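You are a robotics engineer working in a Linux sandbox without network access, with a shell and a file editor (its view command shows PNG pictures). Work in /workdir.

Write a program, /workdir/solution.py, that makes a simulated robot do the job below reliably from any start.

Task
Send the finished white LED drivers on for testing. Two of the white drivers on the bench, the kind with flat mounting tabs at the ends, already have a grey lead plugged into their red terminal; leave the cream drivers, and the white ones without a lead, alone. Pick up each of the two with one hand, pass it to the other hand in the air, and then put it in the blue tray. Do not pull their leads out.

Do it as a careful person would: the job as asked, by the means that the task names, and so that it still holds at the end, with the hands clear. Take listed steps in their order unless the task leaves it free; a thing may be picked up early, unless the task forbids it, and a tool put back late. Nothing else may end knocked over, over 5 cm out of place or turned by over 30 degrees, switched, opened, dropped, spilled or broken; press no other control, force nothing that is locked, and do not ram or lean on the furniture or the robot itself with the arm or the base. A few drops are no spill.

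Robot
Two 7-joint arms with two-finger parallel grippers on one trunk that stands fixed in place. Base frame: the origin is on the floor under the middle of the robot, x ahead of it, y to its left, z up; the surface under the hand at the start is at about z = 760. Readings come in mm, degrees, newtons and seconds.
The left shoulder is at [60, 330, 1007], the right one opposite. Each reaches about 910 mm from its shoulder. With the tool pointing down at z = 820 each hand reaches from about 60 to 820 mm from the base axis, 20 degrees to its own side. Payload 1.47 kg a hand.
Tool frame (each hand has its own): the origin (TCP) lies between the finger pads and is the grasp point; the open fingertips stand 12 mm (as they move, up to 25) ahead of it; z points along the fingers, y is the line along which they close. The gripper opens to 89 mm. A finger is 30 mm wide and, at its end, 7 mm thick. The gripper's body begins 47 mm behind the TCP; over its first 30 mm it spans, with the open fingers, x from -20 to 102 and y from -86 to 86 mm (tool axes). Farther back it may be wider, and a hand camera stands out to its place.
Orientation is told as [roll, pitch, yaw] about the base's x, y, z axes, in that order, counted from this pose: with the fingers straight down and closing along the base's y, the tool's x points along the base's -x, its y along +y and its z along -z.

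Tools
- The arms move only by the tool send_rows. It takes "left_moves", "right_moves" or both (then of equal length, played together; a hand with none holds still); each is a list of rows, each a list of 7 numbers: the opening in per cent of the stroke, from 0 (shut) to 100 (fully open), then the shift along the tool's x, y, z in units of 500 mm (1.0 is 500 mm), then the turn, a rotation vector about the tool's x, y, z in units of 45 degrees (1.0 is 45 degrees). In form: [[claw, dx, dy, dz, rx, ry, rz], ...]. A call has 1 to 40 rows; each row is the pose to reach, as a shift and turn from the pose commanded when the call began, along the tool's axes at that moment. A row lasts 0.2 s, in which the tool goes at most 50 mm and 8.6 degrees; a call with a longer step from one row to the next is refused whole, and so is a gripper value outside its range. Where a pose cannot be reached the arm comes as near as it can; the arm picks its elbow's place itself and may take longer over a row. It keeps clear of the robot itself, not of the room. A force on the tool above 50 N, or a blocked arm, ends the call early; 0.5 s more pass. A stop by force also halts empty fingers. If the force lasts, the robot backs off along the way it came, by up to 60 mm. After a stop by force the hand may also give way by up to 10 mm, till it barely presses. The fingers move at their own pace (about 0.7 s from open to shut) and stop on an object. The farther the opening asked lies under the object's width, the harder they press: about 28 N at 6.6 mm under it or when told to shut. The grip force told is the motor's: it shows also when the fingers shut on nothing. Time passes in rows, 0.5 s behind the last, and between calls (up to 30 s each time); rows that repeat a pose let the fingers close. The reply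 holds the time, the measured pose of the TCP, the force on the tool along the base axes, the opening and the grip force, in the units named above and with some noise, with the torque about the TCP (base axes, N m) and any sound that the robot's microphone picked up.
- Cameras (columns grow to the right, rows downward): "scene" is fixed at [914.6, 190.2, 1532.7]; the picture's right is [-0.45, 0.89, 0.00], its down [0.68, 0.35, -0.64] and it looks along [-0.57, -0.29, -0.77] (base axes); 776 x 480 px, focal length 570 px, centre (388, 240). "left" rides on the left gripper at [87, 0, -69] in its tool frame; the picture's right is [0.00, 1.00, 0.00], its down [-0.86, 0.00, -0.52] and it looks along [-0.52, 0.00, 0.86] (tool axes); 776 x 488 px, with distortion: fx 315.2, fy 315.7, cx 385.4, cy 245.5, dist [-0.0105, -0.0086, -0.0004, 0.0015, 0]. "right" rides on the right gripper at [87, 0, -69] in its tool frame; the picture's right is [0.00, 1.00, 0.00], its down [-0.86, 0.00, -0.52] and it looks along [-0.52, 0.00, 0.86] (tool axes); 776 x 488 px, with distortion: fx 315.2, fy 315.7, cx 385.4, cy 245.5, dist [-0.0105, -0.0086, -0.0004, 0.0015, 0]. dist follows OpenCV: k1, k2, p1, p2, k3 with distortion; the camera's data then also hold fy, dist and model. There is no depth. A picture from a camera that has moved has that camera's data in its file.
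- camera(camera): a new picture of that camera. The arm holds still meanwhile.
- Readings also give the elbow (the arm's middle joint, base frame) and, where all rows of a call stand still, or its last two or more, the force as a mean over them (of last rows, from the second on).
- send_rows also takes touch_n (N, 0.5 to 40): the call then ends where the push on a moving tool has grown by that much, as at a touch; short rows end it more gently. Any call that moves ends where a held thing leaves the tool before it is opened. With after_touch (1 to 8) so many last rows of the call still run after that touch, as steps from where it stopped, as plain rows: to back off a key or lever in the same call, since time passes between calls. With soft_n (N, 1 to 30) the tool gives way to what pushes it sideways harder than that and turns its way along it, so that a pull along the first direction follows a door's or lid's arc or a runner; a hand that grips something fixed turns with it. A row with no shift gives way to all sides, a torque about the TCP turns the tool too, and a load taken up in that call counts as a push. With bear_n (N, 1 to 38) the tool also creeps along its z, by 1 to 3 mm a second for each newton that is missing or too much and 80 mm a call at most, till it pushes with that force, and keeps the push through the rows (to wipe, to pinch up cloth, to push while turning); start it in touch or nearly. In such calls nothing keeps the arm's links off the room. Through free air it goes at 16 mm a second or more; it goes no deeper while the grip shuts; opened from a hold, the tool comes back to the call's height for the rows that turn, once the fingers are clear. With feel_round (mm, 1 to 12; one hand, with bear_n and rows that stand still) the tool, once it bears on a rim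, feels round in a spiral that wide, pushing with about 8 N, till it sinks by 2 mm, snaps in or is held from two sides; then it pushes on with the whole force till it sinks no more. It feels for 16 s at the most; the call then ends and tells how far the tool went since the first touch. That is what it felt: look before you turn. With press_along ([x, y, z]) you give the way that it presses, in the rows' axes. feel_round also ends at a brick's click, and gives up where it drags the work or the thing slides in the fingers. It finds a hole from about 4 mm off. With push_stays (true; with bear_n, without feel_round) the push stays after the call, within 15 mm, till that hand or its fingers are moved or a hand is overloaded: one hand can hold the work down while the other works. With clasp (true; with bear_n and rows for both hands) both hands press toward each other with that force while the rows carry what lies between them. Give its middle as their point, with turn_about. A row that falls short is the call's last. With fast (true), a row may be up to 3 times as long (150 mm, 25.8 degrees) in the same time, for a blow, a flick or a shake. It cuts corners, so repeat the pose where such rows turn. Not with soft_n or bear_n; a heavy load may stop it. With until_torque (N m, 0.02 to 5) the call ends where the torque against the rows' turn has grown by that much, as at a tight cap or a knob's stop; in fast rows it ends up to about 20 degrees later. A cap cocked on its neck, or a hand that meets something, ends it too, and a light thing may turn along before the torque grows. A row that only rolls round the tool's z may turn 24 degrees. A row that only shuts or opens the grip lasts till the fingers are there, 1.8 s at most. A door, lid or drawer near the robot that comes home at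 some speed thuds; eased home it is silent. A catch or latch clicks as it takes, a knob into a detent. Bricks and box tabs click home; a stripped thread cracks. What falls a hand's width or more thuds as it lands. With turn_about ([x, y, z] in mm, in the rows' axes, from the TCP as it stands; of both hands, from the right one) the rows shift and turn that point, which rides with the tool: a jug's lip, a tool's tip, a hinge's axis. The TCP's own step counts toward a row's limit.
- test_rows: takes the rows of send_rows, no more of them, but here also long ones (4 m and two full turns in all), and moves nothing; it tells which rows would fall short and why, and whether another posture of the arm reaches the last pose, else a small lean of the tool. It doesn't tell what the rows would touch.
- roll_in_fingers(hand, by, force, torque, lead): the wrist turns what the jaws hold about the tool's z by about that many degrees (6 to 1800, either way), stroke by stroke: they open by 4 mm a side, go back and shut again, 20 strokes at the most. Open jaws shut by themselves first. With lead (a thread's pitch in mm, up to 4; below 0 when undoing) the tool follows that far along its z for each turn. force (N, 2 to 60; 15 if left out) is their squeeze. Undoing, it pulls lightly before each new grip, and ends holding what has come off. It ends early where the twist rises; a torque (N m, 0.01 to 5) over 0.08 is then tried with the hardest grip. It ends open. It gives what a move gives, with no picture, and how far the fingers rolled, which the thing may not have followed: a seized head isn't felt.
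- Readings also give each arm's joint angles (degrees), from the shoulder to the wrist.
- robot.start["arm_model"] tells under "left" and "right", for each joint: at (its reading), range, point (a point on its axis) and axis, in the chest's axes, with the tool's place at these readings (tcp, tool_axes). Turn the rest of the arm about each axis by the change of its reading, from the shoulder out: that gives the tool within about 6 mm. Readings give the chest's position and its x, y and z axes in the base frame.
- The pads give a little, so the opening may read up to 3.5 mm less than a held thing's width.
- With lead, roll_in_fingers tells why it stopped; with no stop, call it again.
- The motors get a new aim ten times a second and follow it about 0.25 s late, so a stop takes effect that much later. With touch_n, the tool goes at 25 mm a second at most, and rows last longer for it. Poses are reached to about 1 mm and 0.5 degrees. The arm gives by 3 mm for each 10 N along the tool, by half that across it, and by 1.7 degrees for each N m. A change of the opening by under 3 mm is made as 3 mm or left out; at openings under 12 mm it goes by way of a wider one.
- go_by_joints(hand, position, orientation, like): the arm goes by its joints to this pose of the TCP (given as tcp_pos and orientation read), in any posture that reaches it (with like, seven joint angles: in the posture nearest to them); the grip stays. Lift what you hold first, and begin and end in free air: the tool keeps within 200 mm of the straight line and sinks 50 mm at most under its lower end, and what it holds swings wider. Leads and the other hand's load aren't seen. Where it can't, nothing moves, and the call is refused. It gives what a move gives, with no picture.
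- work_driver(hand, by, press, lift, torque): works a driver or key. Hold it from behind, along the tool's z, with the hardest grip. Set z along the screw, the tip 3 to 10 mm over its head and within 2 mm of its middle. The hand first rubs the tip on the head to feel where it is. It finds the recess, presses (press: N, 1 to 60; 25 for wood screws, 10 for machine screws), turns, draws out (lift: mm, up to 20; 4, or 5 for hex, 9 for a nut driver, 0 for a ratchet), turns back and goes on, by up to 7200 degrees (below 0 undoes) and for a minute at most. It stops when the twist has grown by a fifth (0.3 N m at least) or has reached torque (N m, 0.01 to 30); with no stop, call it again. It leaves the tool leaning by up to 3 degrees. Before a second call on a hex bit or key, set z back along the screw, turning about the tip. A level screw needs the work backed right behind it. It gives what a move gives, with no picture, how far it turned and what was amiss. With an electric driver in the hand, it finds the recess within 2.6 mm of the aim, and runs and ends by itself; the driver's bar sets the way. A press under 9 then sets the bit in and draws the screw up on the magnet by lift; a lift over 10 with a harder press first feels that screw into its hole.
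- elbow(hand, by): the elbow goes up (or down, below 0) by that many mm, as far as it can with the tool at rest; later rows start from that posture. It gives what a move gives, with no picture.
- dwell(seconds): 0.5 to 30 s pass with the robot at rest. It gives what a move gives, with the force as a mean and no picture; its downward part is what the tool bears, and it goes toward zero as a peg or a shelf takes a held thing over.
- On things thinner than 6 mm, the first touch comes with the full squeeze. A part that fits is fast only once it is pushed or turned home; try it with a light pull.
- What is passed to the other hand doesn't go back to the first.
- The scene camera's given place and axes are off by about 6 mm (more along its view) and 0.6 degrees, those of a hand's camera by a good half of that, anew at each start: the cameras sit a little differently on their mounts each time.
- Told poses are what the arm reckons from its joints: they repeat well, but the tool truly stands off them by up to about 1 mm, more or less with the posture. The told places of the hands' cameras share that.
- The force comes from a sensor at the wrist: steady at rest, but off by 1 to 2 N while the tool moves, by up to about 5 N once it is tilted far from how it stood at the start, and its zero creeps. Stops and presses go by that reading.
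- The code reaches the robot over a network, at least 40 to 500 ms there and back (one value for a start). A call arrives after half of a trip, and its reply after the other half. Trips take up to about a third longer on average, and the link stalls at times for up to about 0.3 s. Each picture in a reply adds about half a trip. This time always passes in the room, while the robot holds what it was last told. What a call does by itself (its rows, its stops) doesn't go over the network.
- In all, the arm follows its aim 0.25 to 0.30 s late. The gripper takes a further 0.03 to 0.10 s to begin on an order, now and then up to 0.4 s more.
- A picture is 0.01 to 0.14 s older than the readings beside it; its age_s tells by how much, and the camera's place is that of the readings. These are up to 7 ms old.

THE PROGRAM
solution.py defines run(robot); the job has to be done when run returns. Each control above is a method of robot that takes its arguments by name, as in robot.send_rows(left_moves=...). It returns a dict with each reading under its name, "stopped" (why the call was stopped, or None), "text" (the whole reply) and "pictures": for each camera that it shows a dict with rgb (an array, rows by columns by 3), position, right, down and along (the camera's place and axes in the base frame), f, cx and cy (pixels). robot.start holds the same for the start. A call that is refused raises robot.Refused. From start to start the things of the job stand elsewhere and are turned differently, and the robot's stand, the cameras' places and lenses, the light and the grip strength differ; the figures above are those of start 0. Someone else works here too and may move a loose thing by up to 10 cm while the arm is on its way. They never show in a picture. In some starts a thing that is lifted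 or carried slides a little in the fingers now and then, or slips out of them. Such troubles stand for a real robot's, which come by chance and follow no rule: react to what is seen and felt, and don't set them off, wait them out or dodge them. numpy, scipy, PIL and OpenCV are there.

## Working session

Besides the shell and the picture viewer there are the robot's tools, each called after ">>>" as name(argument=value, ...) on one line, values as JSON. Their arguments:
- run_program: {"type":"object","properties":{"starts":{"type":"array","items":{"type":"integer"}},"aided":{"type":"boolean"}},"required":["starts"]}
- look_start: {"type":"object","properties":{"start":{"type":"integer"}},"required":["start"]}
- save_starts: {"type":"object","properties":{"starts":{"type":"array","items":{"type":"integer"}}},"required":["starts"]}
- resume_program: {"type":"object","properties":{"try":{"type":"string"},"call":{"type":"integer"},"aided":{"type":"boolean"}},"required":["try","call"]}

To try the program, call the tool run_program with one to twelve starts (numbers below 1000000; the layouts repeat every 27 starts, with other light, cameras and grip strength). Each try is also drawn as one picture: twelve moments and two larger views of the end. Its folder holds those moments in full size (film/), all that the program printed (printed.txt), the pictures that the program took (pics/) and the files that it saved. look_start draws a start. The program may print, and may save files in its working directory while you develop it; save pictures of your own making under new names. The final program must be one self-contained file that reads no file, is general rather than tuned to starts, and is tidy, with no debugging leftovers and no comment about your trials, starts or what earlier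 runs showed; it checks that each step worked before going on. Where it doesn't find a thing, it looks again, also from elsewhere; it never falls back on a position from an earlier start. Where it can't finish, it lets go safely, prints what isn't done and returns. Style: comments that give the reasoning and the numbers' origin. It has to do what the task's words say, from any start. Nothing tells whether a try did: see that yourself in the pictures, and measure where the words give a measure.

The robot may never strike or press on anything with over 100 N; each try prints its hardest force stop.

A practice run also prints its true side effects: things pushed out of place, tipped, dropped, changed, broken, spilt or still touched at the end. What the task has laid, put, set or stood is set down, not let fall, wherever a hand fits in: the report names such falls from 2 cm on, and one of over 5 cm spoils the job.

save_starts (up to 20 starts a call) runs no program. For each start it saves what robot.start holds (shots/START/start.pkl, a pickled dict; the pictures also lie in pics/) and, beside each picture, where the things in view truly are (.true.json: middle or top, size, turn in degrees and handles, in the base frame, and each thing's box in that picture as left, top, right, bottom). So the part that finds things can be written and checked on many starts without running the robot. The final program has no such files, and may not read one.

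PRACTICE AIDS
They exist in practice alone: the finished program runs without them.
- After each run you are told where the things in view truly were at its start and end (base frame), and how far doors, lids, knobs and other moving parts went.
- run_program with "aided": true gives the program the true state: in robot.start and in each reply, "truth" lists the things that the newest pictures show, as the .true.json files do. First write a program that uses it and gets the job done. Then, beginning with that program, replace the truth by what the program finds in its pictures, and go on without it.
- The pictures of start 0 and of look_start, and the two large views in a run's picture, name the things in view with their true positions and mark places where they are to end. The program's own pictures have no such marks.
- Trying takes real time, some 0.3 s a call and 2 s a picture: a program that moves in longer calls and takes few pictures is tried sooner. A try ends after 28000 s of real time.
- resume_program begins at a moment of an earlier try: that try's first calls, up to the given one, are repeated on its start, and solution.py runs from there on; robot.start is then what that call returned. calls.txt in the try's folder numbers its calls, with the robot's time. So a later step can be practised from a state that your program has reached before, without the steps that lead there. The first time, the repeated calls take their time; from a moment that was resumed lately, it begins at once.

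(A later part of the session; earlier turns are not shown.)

>>> run_program(starts=[1,2,3,4,5,6,7,8,9,10,11,12], aided=true)

```text
start 1: the program ran to its end; ended at 101 s after 71 calls; force stops 0; side effects: none; picture: runs/007_start1/film.png
truly, at the start (base frame, mm): wired flanged led driver middle [555.0, 127.0, 770.0], turned -137.0 degrees; tray wired top [566.0, -143.0, 763.0], turned -94.0 degrees; wired flanged led driver middle [632.0, 222.0, 770.0], turned 147.0 degrees; flanged led driver middle [655.0, 302.0, 833.0], turned 27.0 degrees; flanged led driver middle [684.0, 335.0, 874.0], turned 30.0 degrees; lead cable middle [572.0, 195.0, 772.0], turned to 1.6 degrees (shut 0.0, open 75.0); flanged led driver middle [653.0, 305.0, 812.0], turned 28.0 degrees; output lead middle [552.0, 166.0, 772.0], turned -137.0 degrees; flanged led driver middle [683.0, 337.0, 853.0], turned 30.0 degrees; terminal release button middle [543.0, 153.0, 775.0], slid to -0.0 (shut 0.0, open 2.0); lead plug middle [601.0, 238.0, 766.0], turned to 0.4 degrees (shut 0.0, open 75.0); flanged led driver middle [683.0, 336.0, 833.0], turned 30.0 degrees; flanged led driver middle [654.0, 303.0, 791.0], turned 28.0 degrees; flanged led driver middle [720.0, 350.0, 874.0], turned 30.0 degrees; flanged led driver middle [682.0, 338.0, 812.0], turned 31.0 degrees; terminal release button middle [654.0, 240.0, 775.0], slid to -0.0 (shut 0.0, open 2.0)
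truly, at the end (base frame, mm): wired flanged led driver middle [558.0, -185.0, 775.0], turned -92.0 degrees; tray wired top [566.0, -143.0, 763.0], turned -94.0 degrees; wired flanged led driver middle [575.0, -102.0, 778.0], turned 85.0 degrees; lead cable middle [598.0, -128.0, 769.0], turned to -7.2 degrees (shut 0.0, open 75.0); output lead middle [542.0, -123.0, 780.0], turned 85.0 degrees; terminal release button middle [547.0, -109.0, 774.0], slid to -0.0 (shut 0.0, open 2.0); lead plug middle [613.0, -77.0, 768.0], turned to 2.8 degrees (shut 0.0, open 75.0); lead cable middle [539.0, -156.0, 784.0], turned to 1.8 degrees (shut 0.0, open 75.0); TO TEST tray middle [566.0, -143.0, 780.0], turned -94.0 degrees; output lead middle [589.0, -161.0, 773.0], turned -92.0 degrees; lead plug middle [533.0, -208.0, 795.0], turned to -1.3 degrees (shut 0.0, open 75.0); lead plug middle [646.0, -10.0, 765.0], turned to -0.8 degrees (shut 0.0, open 75.0); lead plug middle [686.0, -5.0, 764.0], turned to -0.1 degrees (shut 0.0, open 75.0); lead cable middle [692.0, 16.0, 768.0], turned to -0.8 degrees (shut 0.0, open 75.0); lead plug middle [582.0, 55.0, 768.0], turned to -0.5 degrees (shut 0.0, open 75.0); lead plug middle [553.0, 64.0, 766.0], turned to -0.5 degrees (shut 0.0, open 75.0)
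truly, parts that move: lead cable turns from 0 (shut) to 75 (open) degrees: 1.6 at the start, -3.6 to 1.6 on the way, 1.2 at the end; terminal release button slides from 0 (shut) to 2 (open) mm: -0 at the start, -0 to -0 on the way, -0 at the end; lead plug turns from 0 (shut) to 75 (open) degrees: 0.4 at the start, 0.4 to 0.4 on the way, 0.4 at the end; lead plug turns from 0 (shut) to 75 (open) degrees: -1.4 at the start, -1.4 to -1.4 on the way, -1.4 at the end; lead plug turns from 0 (shut) to 75 (open) degrees: -0.9 at the start, -0.9 to 0.1 on the way, 0.1 at the end; lead cable turns from 0 (shut) to 75 (open) degrees: 1.6 at the start, 1.6 to 1.6 on the way, 1.6 at the end; lead cable turns from 0 (shut) to 75 (open) degrees: -1.2 at the start, -1.2 to -1.2 on the way, -1.2 at the end; lead cable turns from 0 (shut) to 75 (open) degrees: -0.2 at the start, -0.3 to -0.2 on the way, -0.3 at the end
, -32.5, 120.9, 19.8, 40.1, -172.8]
  STOP 48.9 stopped in row 1 (right hand): the force on the tool changed by as much as was asked; the commanded pose now l
48.9 set r [-22.1  -0.2  18. ] [559.0, -184.0, 777.0] -94.0 94 w 36.3 f 27.6 [0.4, -0.3, 0.8]
52.0 end r [-21.    0.5 126.3] [558.0, -185.0, 774.0] -93.0 90 w 46.5 f 0.1 [0.1, 0.1, 0.1]
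56.4 above l [ 1.00e-01 -3.00e-01  1.59e+02] [632.0, 222.0, 770.0] 147.0 90 w 88.3 f 0.0 [0.1, -0.1, -0.4]
58.2 above l [ 10.7  -0.4 128.9] [632.0, 222.0, 770.0] 147.0 90 w 45.0 f 0.0 [0.0, -0.1, -0.2]
59.7 above l [11.1  0.  78.4] [632.0, 222.0, 770.0] 147.0 90 w 45.0 f 0.0 [0.1, 0.1, -0.2]
63.0 down l [10.8 -0.7 14.3] [632.0, 222.0, 770.0] 147.0 90 w 45.0 f 0.0 [0.0, -0.1, -0.1]
64.4 shut l [10.9 -0.4 14.7] [632.0, 222.0, 770.0] 147.0 90 w 36.9 f 27.5 [0.2, -0.4, 2.0]
66.1 up l [10.7  0.4 14.3] [632.0, 222.0, 845.0] 147.0 90 w 36.9 f 27.0 [0.2, 0.2, -0.8]
67.7 up l [10.6  0.6 17.7] [632.0, 223.0, 962.0] 147.0 88 w 35.6 f 24.3 [0.1, 0.2, -0.6]
74.0 wait l [10.4  0.5 17.3] [632.0, 223.0, 962.0] 147.0 88 w 35.6 f 23.9 [0.1, -0.3, -0.7]
78.3 carry l [10.2  0.2 17.5] [531.0, 40.0, 962.0] -90.0 88 w 35.6 f 24.3 [0.1, -0.1, -0.7]
81.5 show l [10.3 -0.2 17.9] [531.0, -37.0, 980.0] 83.0 90 w 35.6 f 24.5 [1.2, -0.2, -2.5]
81.5 show r [-21.6   0.6  93.1] [531.0, -37.0, 980.0] 85.0 90 w 55.5 f 0.1 [0.4, -2.1, -2.9]
84.2 in l [10.4 -0.4 17.8] [531.0, -37.0, 980.0] 90.0 90 w 35.6 f 24.5 [1.3, -0.2, -2.5]
85.6 both r [-22.    0.4  15.7] [531.0, -37.0, 980.0] 67.0 90 w 36.3 f 27.8 [0.4, -2.6, -2.2]
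87.1 given r [-22.    0.1  15.7] [531.0, -37.0, 980.0] 85.0 90 w 36.3 f 27.7 [0.6, -2.2, -2.7]
88.5 free r [-22.    0.1  15.4] [531.0, -37.0, 980.0] 84.0 90 w 36.3 f 27.8 [0.5, -2.2, -2.7]
92.0 turned r [-21.    0.6  19.4] [532.0, -154.0, 961.0] 90.0 96 w 36.9 f 27.8 [0.2, 0.0, 0.1]
93.8 over r [-20.5   0.2  18.3] [574.0, -102.0, 881.0] 86.0 96 w 36.9 f 28.0 [0.3, -0.1, 0.0]
95.2 over r [-20.5   0.6  19.1] [574.0, -103.0, 811.0] 86.0 96 w 36.9 f 28.2 [-0.1, -0.1, 0.3]
96.5 low r [-21.2   0.7  18.6] [573.0, -103.0, 783.0] 86.0 96 w 36.9 f 27.8 [0.0, -0.2, -0.1]
  mv right [ 0.5  0.  16.5] 0.1 [62.7, 45.5, -48.9, 98.1, 40.4, 55.8, 2.4]
  STOP 97.7 stopped in row 1 (right hand): the force on the tool changed by as much as was asked; the commanded pose now l
97.7 set r [-21.4   0.6  18.5] [574.0, -102.0, 778.0] 86.0 96 w 36.3 f 28.0 [0.1, -0.1, 0.7]
100.7 end r [-19.3  -0.7 122. ] [575.0, -102.0, 778.0] 85.0 93 w 46.5 f 0.0 [0.1, -0.1, 0.0]

start 2: the program ran to its end; ended at 102 s after 69 calls; force stops 0; side effects: none; picture: runs/007_start2/film.png
truly, at the start (base frame, mm): wired flanged led driver middle [505.0, 127.0, 770.0], turned -137.0 degrees; tray wired top [506.0, -69.0, 763.0], turned -40.0 degrees; wired flanged led driver middle [582.0, 222.0, 770.0], turned 147.0 degrees; flanged led driver middle [634.0, 335.0, 874.0], turned 30.0 degrees; flanged led driver middle [605.0, 302.0, 833.0], turned 27.0 degrees; flanged led driver middle [633.0, 337.0, 853.0], turned 30.0 degrees; flanged led driver middle [603.0, 305.0, 812.0], turned 28.0 degrees; flanged led driver middle [633.0, 336.0, 833.0], turned 30.0 degrees; flanged led driver middle [670.0, 350.0, 874.0], turned 30.0 degrees; lead cable middle [522.0, 195.0, 772.0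], turned to 1.6 degrees (shut 0.0, open 75.0); flanged led driver middle [604.0, 303.0, 791.0], turned 28.0 degrees; lead plug middle [551.0, 238.0, 766.0], turned to 0.4 degrees (shut 0.0, open 75.0); output lead middle [502.0, 166.0, 772.0], turned -137.0 degrees; flanged led driver middle [632.0, 338.0, 812.0], turned 31.0 degrees; flanged led driver middle [668.0, 353.0, 853.0], turned 29.0 degrees; terminal release button middle [493.0, 153.0, 775.0], slid to -0.0 (shut 0.0, open 2.0)
truly, at the end (base frame, mm): wired flanged led driver middle [536.0, -99.0, 775.0], turned -39.0 degrees; tray wired top [506.0, -69.0, 763.0], turned -40.0 degrees; wired flanged led driver middle [477.0, -38.0, 778.0], turned 140.0 degrees; output lead middle [476.0, -77.0, 780.0], turned 140.0 degrees; lead cable middle [515.0, -32.0, 769.0], turned to -6.3 degrees (shut 0.0, open 75.0); terminal release button middle [467.0, -64.0, 774.0], slid to -0.0 (shut 0.0, open 2.0); lead plug middle [484.0, 11.0, 768.0], turned to 2.8 degrees (shut 0.0, open 75.0); lead cable middle [501.0, -98.0, 785.0], turned to 1.1 degrees (shut 0.0, open 75.0); TO TEST tray middle [506.0, -69.0, 780.0], turned -40.0 degrees; output lead middle [536.0, -60.0, 773.0], turned -39.0 degrees; lead plug middle [532.0, 55.0, 768.0], turned to -0.5 degrees (shut 0.0, open 75.0); lead plug middle [451.0, 51.0, 764.0], turned to -0.7 degrees (shut 0.0, open 75.0); lead plug middle [503.0, 64.0, 766.0], turned to -0.6 degrees (shut 0.0, open 75.0); lead plug middle [540.0, -134.0, 795.0], turned to -1.4 degrees (shut 0.0, open 75.0); lead cable middle [498.0, 74.0, 762.0], turned to -0.8 degrees (shut 0.0, open 75.0); lead plug middle [596.0, -10.0, 765.0], turned to -0.8 degrees (shut 0.0, open 75.0)
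truly, parts that move: lead cable turns from 0 (shut) to 75 (open) degrees: 1.6 at the start, -3.3 to 3.1 on the way, 3.1 at the end; lead plug turns from 0 (shut) to 75 (open) degrees: 0.4 at the start, 0.4 to 1.1 on the way, 1.1 at the end; terminal release button slides from 0 (shut) to 2 (open) mm: -0 at the start, -0 to -0 on the way, -0 at the end; lead plug turns from 0 (shut) to 75 (open) degrees: -1.4 at the start, -1.4 to -1.4 on the way, -1.4 at the end; lead plug turns from 0 (shut) to 75 (open) degrees: -0.9 at the start, -0.9 to -0.9 on the way, -0.9 at the end; lead cable turns from 0 (shut) to 75 (open) degrees: 1.6 at the start, 1.6 to 1.6 on the way, 1.6 at the end; lead cable turns from 0 (shut) to 75 (open) degrees: -1.2 at the start, -1.2 to -1.2 on the way, -1.2 at the end; lead cable turns from 0 (shut) to 75 (open) degrees: -0.2 at the start, -0.3 to -0.2 on the way, -0.3 at the end
, 114.9, 58.3, 59.7, 117.1]
  STOP 49.4 stopped in row 1 (right hand): the force on the tool changed by as much as was asked; the commanded pose now l
49.4 set r [-22.9   0.4  15.1] [536.0, -99.0, 774.0] -40.0 90 w 36.4 f 24.5 [0.1, -0.3, 0.7]
52.6 end r [-22.4  -0.7 126.6] [536.0, -99.0, 774.0] -40.0 90 w 46.4 f 0.1 [0.2, 0.1, -0.2]
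57.2 above l [ -0.5  -1.  158.9] [582.0, 222.0, 770.0] 147.0 90 w 88.4 f 0.1 [-0.1, 0.0, -0.2]
58.6 above l [ 10.6  -1.7 129.4] [582.0, 222.0, 770.0] 147.0 90 w 44.0 f 0.0 [-0.2, -0.1, 0.1]
60.2 above l [10.6 -1.5 79.4] [582.0, 222.0, 770.0] 147.0 90 w 44.0 f 0.0 [-0.2, 0.0, 0.4]
63.6 down l [10.3 -1.3 14.5] [582.0, 222.0, 770.0] 147.0 90 w 44.0 f 0.1 [-0.2, 0.1, -0.1]
65.1 shut l [10.6 -0.4 15.3] [581.0, 222.0, 770.0] 147.0 90 w 35.6 f 25.4 [0.5, -0.2, 1.8]
66.8 up l [ 9.8  0.  15.1] [582.0, 223.0, 844.0] 147.0 90 w 35.6 f 24.9 [0.3, 0.1, -0.6]
68.5 up l [ 9.9 -0.3 15.2] [582.0, 223.0, 965.0] 147.0 90 w 35.6 f 24.8 [-0.1, -0.1, -0.6]
73.0 wait l [10.  -0.3 14.9] [582.0, 223.0, 965.0] 147.0 90 w 35.6 f 24.9 [0.0, -0.1, -0.6]
77.4 carry l [10.4 -0.5 14.6] [531.0, 40.0, 965.0] -90.0 90 w 35.6 f 25.1 [-0.1, 0.1, -0.4]
80.7 show l [10.6  0.2 14.1] [532.0, -34.0, 980.0] -32.0 90 w 35.6 f 25.3 [0.5, 0.3, -0.5]
80.7 show r [-20.3   0.1  96.1] [532.0, -34.0, 980.0] -36.0 90 w 55.5 f 0.1 [0.0, -0.1, -0.2]
83.5 in l [10.8  0.1 14.2] [532.0, -34.0, 980.0] -37.0 90 w 35.6 f 24.8 [0.5, 0.2, -0.7]
85.0 both r [-20.3  -0.4  15.3] [532.0, -34.0, 980.0] -39.0 90 w 36.9 f 25.2 [0.4, -0.1, 0.0]
86.5 given r [-20.2  -0.8  14.8] [532.0, -34.0, 981.0] -45.0 90 w 36.9 f 24.9 [0.2, 0.0, 0.1]
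88.2 free r [-20.3  -0.8  14.5] [532.0, -34.0, 981.0] -47.0 90 w 36.9 f 25.0 [0.4, 0.1, 0.0]
91.7 turned r [-20.8  -0.6  15.3] [532.0, -149.0, 965.0] 90.0 90 w 36.9 f 25.2 [0.0, 0.3, 0.1]
94.3 over r [-20.7   0.4  14.2] [477.0, -38.0, 885.0] 140.0 90 w 36.9 f 24.8 [0.1, 0.6, 0.1]
95.8 over r [-20.6  -0.   15.1] [477.0, -37.0, 814.0] 140.0 90 w 36.9 f 24.9 [-0.3, 0.0, -0.4]
97.2 low r [-21.3   0.3  14.7] [477.0, -38.0, 787.0] 140.0 90 w 36.9 f 24.7 [0.3, -0.2, 0.0]
  mv right [ 0.2  1.5 15.4] 0.4 [164.7, -41.6, -122.8, 111.7, -45.1, 52.0, 15.3]
  STOP 98.6 stopped in row 1 (right hand): the force on the tool changed by as much as was asked; the commanded pose now l
98.6 set r [-20.8   0.8  15.3] [478.0, -37.0, 780.0] 140.0 90 w 36.9 f 24.4 [-0.1, -0.3, 0.7]
101.6 end r [-2.030e+01  1.000e-01  1.219e+02] [477.0, -38.0, 778.0] 140.0 92 w 46.4 f 0.0 [0.1, 0.0, -0.3]

start 3: the program ran to its end; ended at 96 s after 71 calls; force stops 0; side effects: none; picture: runs/007_start3/film.png
truly, at the start (base frame, mm): wired flanged led driver middle [455.0, 127.0, 770.0], turned -137.0 degrees; tray wired top [497.0, -221.0, 763.0], turned -112.0 degrees; wired flanged led driver middle [532.0, 222.0, 770.0], turned 147.0 degrees; terminal release button middle [443.0, 153.0, 775.0], slid to -0.0 (shut 0.0, open 2.0); output lead middle [452.0, 166.0, 772.0], turned -137.0 degrees; lead cable middle [472.0, 195.0, 772.0], turned to 1.6 degrees (shut 0.0, open 75.0); lead plug middle [462.0, 86.0, 769.0], turned to -1.4 degrees (shut 0.0, open 75.0); lead plug middle [492.0, 144.0, 764.0], turned to -0.9 degrees (shut 0.0, open 75.0); lead cable middle [511.0, 105.0, 767.0], turned to -1.2 degrees (shut 0.0, open 75.0); lead cable middle [448.0, 74.0, 762.0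], turned to -0.6 degrees (shut 0.0, open 75.0); lead plug middle [453.0, 64.0, 766.0], turned to -0.2 degrees (shut 0.0, open 75.0); lead cable middle [499.0, 90.0, 765.0], turned to -0.2 degrees (shut 0.0, open 75.0); output lead middle [486.0, 88.0, 762.0], turned -68.0 degrees; flanged led driver middle [555.0, 302.0, 833.0], turned 27.0 degrees; lead plug middle [482.0, 55.0, 768.0], turned to -0.5 degrees (shut 0.0, open 75.0); lead cable middle [523.0, 88.0, 768.0], turned to -1.0 degrees (shut 0.0, open 75.0)
truly, at the end (base frame, mm): wired flanged led driver middle [478.0, -259.0, 775.0], turned -111.0 degrees; tray wired top [497.0, -221.0, 763.0], turned -112.0 degrees; wired flanged led driver middle [518.0, -185.0, 778.0], turned 68.0 degrees; output lead middle [481.0, -196.0, 780.0], turned 68.0 degrees; lead cable middle [534.0, -217.0, 769.0], turned to -7.3 degrees (shut 0.0, open 75.0); terminal release button middle [490.0, -184.0, 774.0], slid to -0.0 (shut 0.0, open 2.0); lead plug middle [565.0, -174.0, 768.0], turned to 3.0 degrees (shut 0.0, open 75.0); lead cable middle [469.0, -227.0, 785.0], turned to 1.3 degrees (shut 0.0, open 75.0); TO TEST tray middle [497.0, -221.0, 780.0], turned -112.0 degrees; output lead middle [515.0, -246.0, 773.0], turned -111.0 degrees; lead plug middle [447.0, -274.0, 795.0], turned to -1.2 degrees (shut 0.0, open 75.0); terminal release button middle [681.0, -225.0, 779.0], slid to -0.0 (shut 0.0, open 2.0); led driver middle [680.0, -200.0, 770.0], turned 20.0 degrees; terminal screwdriver middle [660.0, -332.0, 768.0], turned -78.0 degrees; flanged led driver middle [555.0, 302.0, 833.0], turned 27.0 degrees; lead plug middle [546.0, -10.0, 765.0], turned to -0.8 degrees (shut 0.0, open 75.0)
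truly, parts that move: terminal release button slides from 0 (shut) to 2 (open) mm: -0 at the start, -0 to -0 on the way, -0 at the end; lead cable turns from 0 (shut) to 75 (open) degrees: 1.6 at the start, 1.6 to 1.6 on the way, 1.6 at the end; lead plug turns from 0 (shut) to 75 (open) degrees: -1.4 at the start, -1.4 to -1.4 on the way, -1.4 at the end; lead plug turns from 0 (shut) to 75 (open) degrees: -0.9 at the start, -0.9 to -0.9 on the way, -0.9 at the end; lead cable turns from 0 (shut) to 75 (open) degrees: -1.2 at the start, -1.2 to -1.2 on the way, -1.2 at the end; lead cable turns from 0 (shut) to 75 (open) degrees: -0.6 at the start, -0.9 to -0.6 on the way, -0.9 at the end; lead plug turns from 0 (shut) to 75 (open) degrees: -0.2 at the start, -0.5 to -0.2 on the way, -0.5 at the end; lead cable turns from 0 (shut) to 75 (open) degrees: -0.2 at the start, -0.3 to -0.2 on the way, -0.3 at the end
.1 [43.9, 8.5, -31.8, 142.1, 8.8, 31.0, -153.3]
  STOP 46.8 stopped in row 1 (right hand): the force on the tool changed by as much as was asked; the commanded pose now l
46.8 set r [-21.2  -0.3  15.3] [477.0, -259.0, 774.0] -112.0 90 w 36.5 f 27.6 [-0.3, 0.0, 1.2]
49.8 end r [-22.3   0.3 126. ] [477.0, -258.0, 774.0] -112.0 90 w 46.5 f 0.1 [0.0, -0.1, 0.1]
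54.1 above l [  1.1   0.2 159.6] [532.0, 222.0, 770.0] 147.0 90 w 88.5 f 0.1 [0.0, -0.2, 0.3]
55.8 above l [ 11.5   0.  129.8] [532.0, 222.0, 770.0] 147.0 90 w 44.5 f 0.1 [0.0, -0.6, 0.6]
57.1 above l [11.3 -0.1 79.7] [532.0, 222.0, 770.0] 147.0 90 w 44.5 f 0.2 [0.2, -0.3, 0.3]
60.2 down l [11.   0.1 14.4] [532.0, 222.0, 770.0] 147.0 90 w 44.5 f 0.0 [0.1, -0.3, 0.2]
61.6 shut l [10.2 -0.4 15.2] [533.0, 222.0, 770.0] 147.0 90 w 35.5 f 27.4 [-0.3, -0.3, 3.3]
63.1 up l [11.1 -0.1 14.9] [533.0, 222.0, 845.0] 147.0 90 w 35.5 f 27.2 [0.1, 0.2, -0.2]
64.7 up l [10.8 -0.6 14.9] [533.0, 222.0, 965.0] 147.0 90 w 35.5 f 27.4 [0.1, -0.4, -0.4]
70.5 wait l [10.7 -0.6 14.6] [533.0, 222.0, 965.0] 147.0 90 w 35.5 f 27.8 [0.3, 0.4, 0.0]
74.8 carry l [11.7 -0.1 14.3] [533.0, 40.0, 965.0] -90.0 90 w 35.5 f 27.9 [0.1, 0.0, -0.6]
78.0 show l [11.4 -0.3 15.2] [533.0, -35.0, 979.0] -84.0 90 w 35.5 f 27.3 [0.8, 0.1, -2.9]
78.0 show r [-19.8   0.3  94.3] [533.0, -35.0, 979.0] -85.0 90 w 55.5 f 0.1 [-1.3, 1.1, -3.1]
80.5 in l [11.4 -0.3 15.3] [533.0, -35.0, 979.0] -86.0 90 w 35.5 f 27.7 [1.0, 0.2, -3.1]
81.9 both r [-19.5   0.4  14.6] [533.0, -35.0, 979.0] -89.0 90 w 36.5 f 28.1 [-1.3, 1.0, -3.1]
83.3 given r [-19.6   0.4  14.6] [533.0, -35.0, 979.0] -103.0 90 w 36.5 f 27.7 [-1.2, 1.0, -3.0]
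84.7 free r [-19.6  -0.6  14.3] [533.0, -35.0, 980.0] -104.0 90 w 36.5 f 27.9 [-1.2, 1.0, -3.1]
88.0 turned r [-19.8  -0.1  14.2] [533.0, -149.0, 966.0] 90.0 90 w 36.5 f 28.3 [0.0, 0.3, 0.2]
89.5 over r [-20.4   0.1  14.2] [518.0, -184.0, 885.0] 68.0 89 w 36.5 f 27.5 [0.2, 0.1, 0.1]
90.9 over r [-20.3   0.1  14. ] [518.0, -184.0, 815.0] 68.0 89 w 36.5 f 27.5 [0.0, 0.0, 0.2]
92.0 low r [-19.8  -0.4  14.6] [518.0, -184.0, 787.0] 68.0 89 w 36.5 f 27.0 [0.2, 0.1, 0.2]
  mv right [-0.6 -0.1 15.9] 0.1 [45.8, 22.8, -30.3, 121.8, 18.0, 39.7, 25.3]
  STOP 93.4 stopped in row 1 (right hand): the force on the tool changed by as much as was asked; the commanded pose now l
93.4 set r [-19.8  -0.5  14.9] [518.0, -184.0, 781.0] 68.0 89 w 36.5 f 27.6 [0.1, -0.1, 1.0]
96.2 end r [-20.5   1.4 122. ] [518.0, -185.0, 778.0] 68.0 93 w 46.5 f 0.1 [0.1, 0.0, 0.0]

start 4: the program ran to its end; ended at 106 s after 71 calls; force stops 0; side effects: none; picture: runs/007_start4/film.png
truly, at the start (base frame, mm): wired flanged led driver middle [505.0, 127.0, 770.0], turned -137.0 degrees; tray wired top [514.0, -341.0, 763.0], turned -99.0 degrees; wired flanged led driver middle [582.0, 222.0, 770.0], turned 147.0 degrees; terminal release button middle [493.0, 153.0, 775.0], slid to -0.0 (shut 0.0, open 2.0); output lead middle [502.0, 166.0, 772.0], turned -137.0 degrees; lead cable middle [522.0, 195.0, 772.0], turned to 1.6 degrees (shut 0.0, open 75.0); lead plug middle [512.0, 86.0, 769.0], turned to -1.4 degrees (shut 0.0, open 75.0); lead plug middle [542.0, 144.0, 764.0], turned to -0.9 degrees (shut 0.0, open 75.0); lead cable middle [498.0, 74.0, 762.0], turned to -0.6 degrees (shut 0.0, open 75.0); lead plug middle [451.0, 51.0, 764.0], turned to -0.7 degrees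 (shut 0.0, open 75.0); lead plug middle [503.0, 64.0, 766.0], turned to -0.2 degrees (shut 0.0, open 75.0); output lead middle [536.0, 88.0, 762.0], turned -68.0 degrees; lead cable middle [561.0, 105.0, 767.0], turned to -1.2 degrees (shut 0.0, open 75.0); lead cable middle [549.0, 90.0, 765.0], turned to -0.2 degrees (shut 0.0, open 75.0); lead plug middle [551.0, 238.0, 766.0], turned to 0.4 degrees (shut 0.0, open 75.0); lead plug middle [532.0, 55.0, 768.0], turned to -0.5 degrees (shut 0.0, open 75.0)
truly, at the end (base frame, mm): wired flanged led driver middle [505.0, -382.0, 774.0], turned -97.0 degrees; tray wired top [514.0, -341.0, 763.0], turned -99.0 degrees; wired flanged led driver middle [522.0, -300.0, 776.0], turned 80.0 degrees; lead cable middle [550.0, -329.0, 770.0], turned to -4.7 degrees (shut 0.0, open 75.0); lead plug middle [569.0, -280.0, 770.0], turned to -1.7 degrees (shut 0.0, open 75.0); output lead middle [488.0, -319.0, 780.0], turned 80.0 degrees; terminal release button middle [494.0, -305.0, 773.0], slid to -0.0 (shut 0.0, open 2.0); TO TEST tray middle [514.0, -341.0, 780.0], turned -99.0 degrees; lead cable middle [483.0, -352.0, 784.0], turned to 2.0 degrees (shut 0.0, open 75.0); output lead middle [538.0, -362.0, 773.0], turned -97.0 degrees; lead plug middle [473.0, -403.0, 795.0], turned to -1.6 degrees (shut 0.0, open 75.0); terminal screwdriver middle [710.0, -332.0, 768.0], turned -78.0 degrees; flanged led driver middle [605.0, 302.0, 833.0], turned 27.0 degrees; led driver middle [730.0, -200.0, 770.0], turned 20.0 degrees; lead plug middle [542.0, 144.0, 764.0], turned to 0.0 degrees (shut 0.0, open 75.0); lead plug middle [510.0, 90.0, 767.0], turned to -1.0 degrees (shut 0.0, open 75.0)
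truly, parts that move: terminal release button slides from 0 (shut) to 2 (open) mm: -0 at the start, -0 to -0 on the way, -0 at the end; lead cable turns from 0 (shut) to 75 (open) degrees: 1.6 at the start, 1.6 to 1.6 on the way, 1.6 at the end; lead plug turns from 0 (shut) to 75 (open) degrees: -1.4 at the start, -1.4 to -1.4 on the way, -1.4 at the end; lead plug turns from 0 (shut) to 75 (open) degrees: -0.9 at the start, -0.9 to 0.1 on the way, 0 at the end; lead cable turns from 0 (shut) to 75 (open) degrees: -0.6 at the start, -0.8 to -0.6 on the way, -0.8 at the end; lead plug turns from 0 (shut) to 75 (open) degrees: -0.7 at the start, -0.7 to -0.7 on the way, -0.7 at the end; lead plug turns from 0 (shut) to 75 (open) degrees: -0.2 at the start, -0.4 to -0.2 on the way, -0.4 at the end; lead cable turns from 0 (shut) to 75 (open) degrees: -1.2 at the start, -1.2 to -1.2 on the way, -1.2 at the end
.6, -20.8, -119.6, 136.9, -31.2, 36.7, -155.0]
  STOP 51.5 stopped in row 1 (right hand): the force on the tool changed by as much as was asked; the commanded pose now l
51.5 set r [-23.   -0.   14.8] [504.0, -382.0, 775.0] -99.0 90 w 36.4 f 27.6 [0.0, 0.2, 0.8]
54.7 end r [-22.3   0.  126.1] [504.0, -382.0, 774.0] -99.0 90 w 46.4 f 0.0 [0.3, -0.3, -0.1]
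59.3 above l [ -1.3   0.6 159.1] [582.0, 222.0, 770.0] 147.0 90 w 88.4 f 0.2 [0.4, -0.1, 0.3]
61.1 above l [  9.8   0.5 129.9] [582.0, 222.0, 770.0] 147.0 90 w 44.8 f 0.0 [0.2, -0.1, -0.1]
62.7 above l [10.   0.7 79.4] [582.0, 222.0, 770.0] 147.0 90 w 44.8 f 0.1 [0.3, 0.0, 0.3]
66.2 down l [ 9.9  0.8 14.7] [582.0, 222.0, 770.0] 147.0 90 w 44.8 f 0.0 [0.0, 0.0, 0.2]
67.8 shut l [10.2 -0.4 15.5] [583.0, 221.0, 770.0] 147.0 90 w 36.4 f 27.9 [0.4, 0.2, 1.1]
69.6 up l [ 9.6  0.3 14.5] [583.0, 222.0, 845.0] 147.0 90 w 36.4 f 28.2 [-0.4, -0.2, -0.3]
71.4 up l [ 9.6 -0.1 19.6] [583.0, 222.0, 961.0] 146.0 87 w 35.6 f 27.5 [0.3, 0.0, -0.1]
77.7 wait l [10.1  0.6 19.1] [582.0, 222.0, 961.0] 146.0 87 w 35.6 f 27.7 [0.1, 0.0, -0.5]
82.0 carry l [ 9.5  0.5 21.5] [529.0, 39.0, 959.0] -91.0 86 w 35.6 f 27.8 [0.0, 0.2, -0.2]
85.2 show l [ 9.1 -0.3 23.2] [528.0, -44.0, 980.0] 115.0 90 w 35.6 f 27.6 [-4.0, 2.3, 4.9]
85.2 show r [-25.9  -0.4  86.7] [528.0, -44.0, 980.0] 124.0 90 w 55.6 f 0.1 [-0.9, 0.2, 0.5]
87.9 in l [ 9.2 -0.3 23.5] [528.0, -44.0, 980.0] 128.0 90 w 35.6 f 27.7 [-3.7, 2.3, 4.8]
89.6 both r [-25.5  -0.1  15.3] [528.0, -44.0, 980.0] 124.0 90 w 36.4 f 28.1 [-0.7, 0.4, 1.3]
91.1 given r [-25.6  -0.4  15.2] [528.0, -44.0, 980.0] 125.0 90 w 36.4 f 28.2 [-0.6, -0.1, 0.2]
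92.6 free r [-25.4  -0.5  16.1] [528.0, -43.0, 980.0] 125.0 90 w 36.4 f 28.2 [-0.7, 0.0, 0.4]
96.1 turned r [-26.   -0.   15.9] [528.0, -160.0, 964.0] 90.0 96 w 36.4 f 27.9 [-0.2, 0.4, 0.3]
98.4 over r [-25.9   0.4  16. ] [521.0, -301.0, 884.0] 81.0 95 w 36.4 f 28.0 [-0.1, 0.1, 0.3]
100.0 over r [-25.9   0.1  15.5] [521.0, -300.0, 814.0] 81.0 95 w 36.4 f 27.9 [-0.2, 0.2, 0.4]
101.4 low r [-26.    0.3  15.8] [521.0, -300.0, 786.0] 81.0 95 w 36.4 f 27.6 [0.0, 0.4, 0.2]
  mv right [ 0.5 -0.3 15.6] 0.2 [54.6, 30.6, -53.5, 122.1, 35.7, 44.6, -13.0]
  STOP 102.7 stopped in row 1 (right hand): the force on the tool changed by as much as was asked; the commanded pose now l
102.7 set r [-25.1   0.   15.7] [522.0, -300.0, 780.0] 81.0 95 w 36.4 f 28.1 [-0.4, 0.1, 0.9]
105.7 end r [-24.8  -0.5 123.7] [522.0, -300.0, 776.0] 80.0 90 w 46.4 f 0.0 [0.1, 0.0, 0.0]

start 5: the program ran to its end; ended at 102 s after 71 calls; force stops 0; side effects: none; picture: runs/007_start5/film.png
truly, at the start (base frame, mm): wired flanged led driver middle [505.0, 127.0, 770.0], turned -137.0 degrees; tray wired top [475.0, -333.0, 763.0], turned 69.0 degrees; wired flanged led driver middle [582.0, 222.0, 770.0], turned 147.0 degrees; TO TEST tray middle [475.0, -333.0, 780.0], turned 69.0 degrees; lead plug middle [451.0, 51.0, 764.0], turned to -0.7 degrees (shut 0.0, open 75.0); terminal release button middle [493.0, 153.0, 775.0], slid to -0.0 (shut 0.0, open 2.0); lead plug middle [512.0, 86.0, 769.0], turned to -1.4 degrees (shut 0.0, open 75.0); lead plug middle [503.0, 64.0, 766.0], turned to -0.2 degrees (shut 0.0, open 75.0); output lead middle [502.0, 166.0, 772.0], turned -137.0 degrees; lead cable middle [498.0, 74.0, 762.0], turned to -0.6 degrees (shut 0.0, open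 75.0); lead plug middle [532.0, 55.0, 768.0], turned to -0.5 degrees (shut 0.0, open 75.0); output lead middle [536.0, 88.0, 762.0], turned -68.0 degrees; lead cable middle [522.0, 195.0, 772.0], turned to 1.6 degrees (shut 0.0, open 75.0); lead cable middle [549.0, 90.0, 765.0], turned to -0.2 degrees (shut 0.0, open 75.0); lead plug middle [549.0, 76.0, 764.0], turned to 0.0 degrees (shut 0.0, open 75.0); lead plug middle [542.0, 144.0, 764.0], turned to -0.9 degrees (shut 0.0, open 75.0)
truly, at the end (base frame, mm): wired flanged led driver middle [457.0, -372.0, 775.0], turned -110.0 degrees; tray wired top [476.0, -333.0, 763.0], turned 69.0 degrees; wired flanged led driver middle [493.0, -296.0, 777.0], turned 70.0 degrees; lead cable middle [513.0, -330.0, 769.0], turned to -5.8 degrees (shut 0.0, open 75.0); output lead middle [456.0, -308.0, 780.0], turned 70.0 degrees; terminal release button middle [464.0, -295.0, 774.0], slid to -0.0 (shut 0.0, open 2.0); lead plug middle [542.0, -286.0, 768.0], turned to 2.5 degrees (shut 0.0, open 75.0); lead cable middle [444.0, -339.0, 785.0], turned to 0.0 degrees (shut 0.0, open 75.0); TO TEST tray middle [476.0, -333.0, 780.0], turned 69.0 degrees; output lead middle [494.0, -359.0, 772.0], turned -110.0 degrees; lead plug middle [425.0, -387.0, 794.0], turned to -1.4 degrees (shut 0.0, open 75.0); terminal screwdriver middle [710.0, -332.0, 768.0], turned -78.0 degrees; flanged led driver middle [605.0, 302.0, 833.0], turned 27.0 degrees; flanged led driver middle [634.0, 335.0, 874.0], turned 30.0 degrees; lead plug middle [542.0, 144.0, 764.0], turned to 0.1 degrees (shut 0.0, open 75.0); lead plug middle [511.0, 89.0, 767.0], turned to -1.0 degrees (shut 0.0, open 75.0)
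truly, parts that move: lead plug turns from 0 (shut) to 75 (open) degrees: -0.7 at the start, -0.7 to -0.7 on the way, -0.7 at the end; terminal release button slides from 0 (shut) to 2 (open) mm: -0 at the start, -0 to -0 on the way, -0 at the end; lead plug turns from 0 (shut) to 75 (open) degrees: -1.4 at the start, -1.4 to -1.4 on the way, -1.4 at the end; lead plug turns from 0 (shut) to 75 (open) degrees: -0.2 at the start, -0.4 to -0.2 on the way, -0.4 at the end; lead cable turns from 0 (shut) to 75 (open) degrees: -0.6 at the start, -0.8 to -0.6 on the way, -0.8 at the end; lead plug turns from 0 (shut) to 75 (open) degrees: -0.5 at the start, -0.5 to -0.5 on the way, -0.5 at the end; lead cable turns from 0 (shut) to 75 (open) degrees: 1.6 at the start, 1.6 to 1.6 on the way, 1.6 at the end; lead cable turns from 0 (shut) to 75 (open) degrees: -0.2 at the start, -0.3 to -0.2 on the way, -0.3 at the end
.5, -99.1, 145.8, -39.3, 37.2, -134.9]
  STOP 49.1 stopped in row 1 (right hand): the force on the tool changed by as much as was asked; the commanded pose now l
49.1 set r [-22.3   0.1  15.6] [456.0, -371.0, 775.0] -111.0 90 w 36.9 f 27.9 [-0.1, 0.1, -0.3]
52.3 end r [-21.7  -0.2 126.5] [456.0, -371.0, 774.0] -111.0 90 w 46.4 f 0.1 [0.4, -0.4, 0.1]
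56.7 above l [ 1.000e-01 -5.000e-01  1.602e+02] [582.0, 222.0, 770.0] 147.0 90 w 88.4 f 0.0 [0.3, 0.0, 0.3]
58.0 above l [ 11.9  -1.  130.1] [582.0, 222.0, 770.0] 147.0 90 w 44.0 f 0.1 [0.4, 0.4, 0.5]
59.5 above l [10.9 -1.  79.5] [582.0, 222.0, 770.0] 147.0 90 w 44.0 f 0.1 [0.6, 0.3, 0.3]
63.0 down l [10.7 -1.  14.7] [582.0, 222.0, 770.0] 147.0 90 w 44.0 f 0.0 [0.5, 0.2, 0.4]
64.4 shut l [10.7  0.6 15.4] [581.0, 223.0, 770.0] 147.0 90 w 35.6 f 27.7 [0.3, 0.4, 0.5]
66.1 up l [11.   0.7 15.6] [581.0, 223.0, 845.0] 147.0 90 w 35.6 f 27.9 [0.3, 0.1, -0.3]
67.8 up l [11.1  0.4 15.2] [581.0, 222.0, 965.0] 147.0 90 w 35.6 f 27.3 [0.5, 0.5, -0.3]
73.7 wait l [11.1  0.4 14.8] [581.0, 222.0, 965.0] 147.0 90 w 35.6 f 27.1 [0.5, 0.1, -0.2]
78.0 carry l [ 9.5 -0.6 14.7] [530.0, 41.0, 965.0] -90.0 90 w 35.6 f 27.7 [0.2, 0.3, 0.1]
81.2 show l [ 8.8  1.2 16.6] [529.0, -36.0, 981.0] -26.0 90 w 35.6 f 27.4 [0.7, -0.6, 0.6]
81.2 show r [-24.2  -0.1  94.6] [529.0, -36.0, 981.0] -31.0 90 w 55.5 f 0.1 [0.8, 0.3, -0.1]
83.9 in l [ 8.9  1.3 16.7] [529.0, -36.0, 981.0] -36.0 90 w 35.6 f 27.3 [0.5, -0.8, 0.6]
85.7 both r [-22.2  -0.7  16.2] [530.0, -36.0, 982.0] -55.0 90 w 36.9 f 27.7 [0.4, -0.5, 0.1]
87.2 given r [-22.5  -0.4  17. ] [530.0, -35.0, 982.0] -80.0 90 w 36.9 f 28.4 [0.5, 0.5, -0.7]
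88.8 free r [-22.5  -0.4  16.5] [530.0, -35.0, 982.0] -85.0 90 w 36.9 f 28.2 [0.5, 0.3, -0.7]
92.3 turned r [-22.9   0.6  17. ] [530.0, -152.0, 964.0] 90.0 90 w 36.9 f 28.1 [0.4, 0.0, -0.9]
94.5 over r [-23.2   0.9  17.7] [492.0, -296.0, 883.0] 69.0 90 w 36.9 f 27.6 [0.7, 0.1, -0.2]
96.0 over r [-22.6   0.7  16.8] [493.0, -296.0, 813.0] 69.0 90 w 36.9 f 27.9 [0.4, -0.1, -0.6]
97.3 low r [-23.    0.2  16.9] [493.0, -295.0, 785.0] 69.0 90 w 36.9 f 27.7 [0.3, -0.2, -0.3]
  mv right [ 0.5  0.6 16.1] 0.4 [56.3, 22.7, -52.9, 130.2, 29.5, 39.3, 2.8]
  STOP 98.6 stopped in row 1 (right hand): the force on the tool changed by as much as was asked; the commanded pose now l
98.6 set r [-23.    0.7  17.1] [493.0, -295.0, 779.0] 69.0 90 w 36.9 f 27.9 [0.8, -0.1, 0.8]
101.5 end r [-22.8  -0.3 122.8] [493.0, -296.0, 777.0] 70.0 91 w 46.4 f 0.0 [0.6, 0.2, 0.0]

start 6: the program ran to its end; ended at 114 s after 71 calls; force stops 0; side effects: none; picture: runs/007_start6/film.png
truly, at the start (base frame, mm): wired flanged led driver middle [505.0, 77.0, 770.0], turned -137.0 degrees; tray wired top [496.0, -252.0, 763.0], turned 96.0 degrees; wired flanged led driver middle [582.0, 172.0, 770.0], turned 147.0 degrees; output lead middle [502.0, 116.0, 772.0], turned -137.0 degrees; terminal release button middle [493.0, 103.0, 775.0], slid to -0.0 (shut 0.0, open 2.0); lead cable middle [522.0, 145.0, 772.0], turned to 1.6 degrees (shut 0.0, open 75.0); flanged led driver middle [605.0, 252.0, 833.0], turned 27.0 degrees; lead plug middle [551.0, 188.0, 766.0], turned to 0.4 degrees (shut 0.0, open 75.0); flanged led driver middle [634.0, 285.0, 874.0], turned 30.0 degrees; flanged led driver middle [603.0, 255.0, 812.0], turned 28.0 degrees; lead plug middle [542.0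, 94.0, 764.0], turned to -0.9 degrees (shut 0.0, open 75.0); flanged led driver middle [633.0, 287.0, 853.0], turned 30.0 degrees; lead plug middle [512.0, 36.0, 769.0], turned to -1.4 degrees (shut 0.0, open 75.0); flanged led driver middle [604.0, 253.0, 791.0], turned 28.0 degrees; lead cable middle [498.0, 24.0, 762.0], turned to -0.6 degrees (shut 0.0, open 75.0); terminal release button middle [604.0, 190.0, 775.0], slid to -0.0 (shut 0.0, open 2.0)
truly, at the end (base frame, mm): wired flanged led driver middle [497.0, -294.0, 775.0], turned -83.0 degrees; tray wired top [496.0, -252.0, 763.0], turned 96.0 degrees; wired flanged led driver middle [498.0, -210.0, 778.0], turned 95.0 degrees; output lead middle [470.0, -237.0, 780.0], turned 95.0 degrees; lead cable middle [526.0, -231.0, 769.0], turned to -7.4 degrees (shut 0.0, open 75.0); terminal release button middle [473.0, -222.0, 774.0], slid to -0.0 (shut 0.0, open 2.0); lead plug middle [532.0, -178.0, 768.0], turned to 3.2 degrees (shut 0.0, open 75.0); lead cable middle [473.0, -270.0, 785.0], turned to 1.8 degrees (shut 0.0, open 75.0); TO TEST tray middle [496.0, -252.0, 780.0], turned 96.0 degrees; output lead middle [523.0, -265.0, 773.0], turned -83.0 degrees; lead plug middle [477.0, -322.0, 795.0], turned to -1.4 degrees (shut 0.0, open 75.0); lead plug middle [596.0, -60.0, 765.0], turned to -0.8 degrees (shut 0.0, open 75.0); flanged led driver middle [605.0, 252.0, 833.0], turned 27.0 degrees; flanged led driver middle [634.0, 285.0, 874.0], turned 30.0 degrees; lead plug middle [636.0, -55.0, 764.0], turned to -0.1 degrees (shut 0.0, open 75.0); flanged led driver middle [603.0, 255.0, 812.0], turned 28.0 degrees
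truly, parts that move: terminal release button slides from 0 (shut) to 2 (open) mm: -0 at the start, -0 to -0 on the way, -0 at the end; lead cable turns from 0 (shut) to 75 (open) degrees: 1.6 at the start, 1.6 to 1.6 on the way, 1.6 at the end; lead plug turns from 0 (shut) to 75 (open) degrees: 0.4 at the start, 0.4 to 0.4 on the way, 0.4 at the end; lead plug turns from 0 (shut) to 75 (open) degrees: -0.9 at the start, -0.9 to 0.1 on the way, 0.1 at the end; lead plug turns from 0 (shut) to 75 (open) degrees: -1.4 at the start, -1.4 to -1.4 on the way, -1.4 at the end; lead cable turns from 0 (shut) to 75 (open) degrees: -0.6 at the start, -1.1 to -0.6 on the way, -1.1 at the end; lead cable turns from 0 (shut) to 75 (open) degrees: -1.2 at the start, -1.2 to -1.2 on the way, -1.2 at the end; lead cable turns from 0 (shut) to 75 (open) degrees: -0.2 at the start, -0.3 to -0.2 on the way, -0.3 at the end
.6, 30.1, 35.7, 156.5]
  STOP 56.6 stopped in row 1 (right hand): the force on the tool changed by as much as was asked; the commanded pose now l
56.6 set r [-21.4   0.3  15.2] [496.0, -294.0, 774.0] -84.0 90 w 36.5 f 28.0 [-0.3, -0.4, 0.1]
59.9 end r [-21.6  -0.3 126.1] [496.0, -294.0, 774.0] -84.0 90 w 46.4 f 0.1 [-0.1, 0.0, 0.2]
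64.8 above l [ -0.2   0.3 159.9] [582.0, 172.0, 770.0] 147.0 90 w 88.5 f 0.0 [0.0, 0.2, 0.0]
66.5 above l [ 1.110e+01 -1.000e-01  1.291e+02] [582.0, 172.0, 770.0] 147.0 90 w 44.8 f 0.0 [-0.2, 0.1, -0.4]
68.2 above l [10.8  0.2 78.9] [582.0, 172.0, 770.0] 147.0 90 w 44.8 f 0.0 [0.3, 0.1, -0.1]
72.0 down l [11.1  0.4 14.5] [582.0, 172.0, 770.0] 147.0 90 w 44.8 f 0.1 [0.1, 0.2, -0.1]
73.6 shut l [11.1  0.4 15.1] [582.0, 172.0, 770.0] 147.0 90 w 35.7 f 28.0 [0.0, 0.1, 1.2]
75.8 up l [10.6  0.5 14.7] [583.0, 172.0, 845.0] 147.0 90 w 35.7 f 28.2 [0.2, 0.4, -0.8]
77.5 up l [11.2  0.3 15. ] [583.0, 172.0, 965.0] 147.0 90 w 35.7 f 27.7 [0.2, 0.3, -0.8]
84.1 wait l [11.1  0.4 14.5] [583.0, 172.0, 965.0] 147.0 90 w 35.7 f 27.6 [0.2, 0.2, -0.7]
88.5 carry l [12.8 -0.9 15.3] [534.0, 41.0, 965.0] -90.0 90 w 35.7 f 27.7 [-0.1, 0.7, -0.6]
91.9 show l [11.8  0.3 15.2] [533.0, -35.0, 980.0] -60.0 90 w 35.7 f 27.7 [0.3, -0.3, -0.4]
91.9 show r [-20.3  -0.3  94.5] [533.0, -35.0, 980.0] -66.0 90 w 55.5 f 0.1 [0.0, 0.0, -0.6]
95.0 in l [12.   0.2 15.2] [533.0, -35.0, 980.0] -67.0 90 w 35.7 f 27.7 [0.4, -0.2, -0.6]
96.6 both r [-20.   -0.2  14.8] [533.0, -35.0, 980.0] -65.0 90 w 36.9 f 27.5 [-0.4, -0.4, 0.7]
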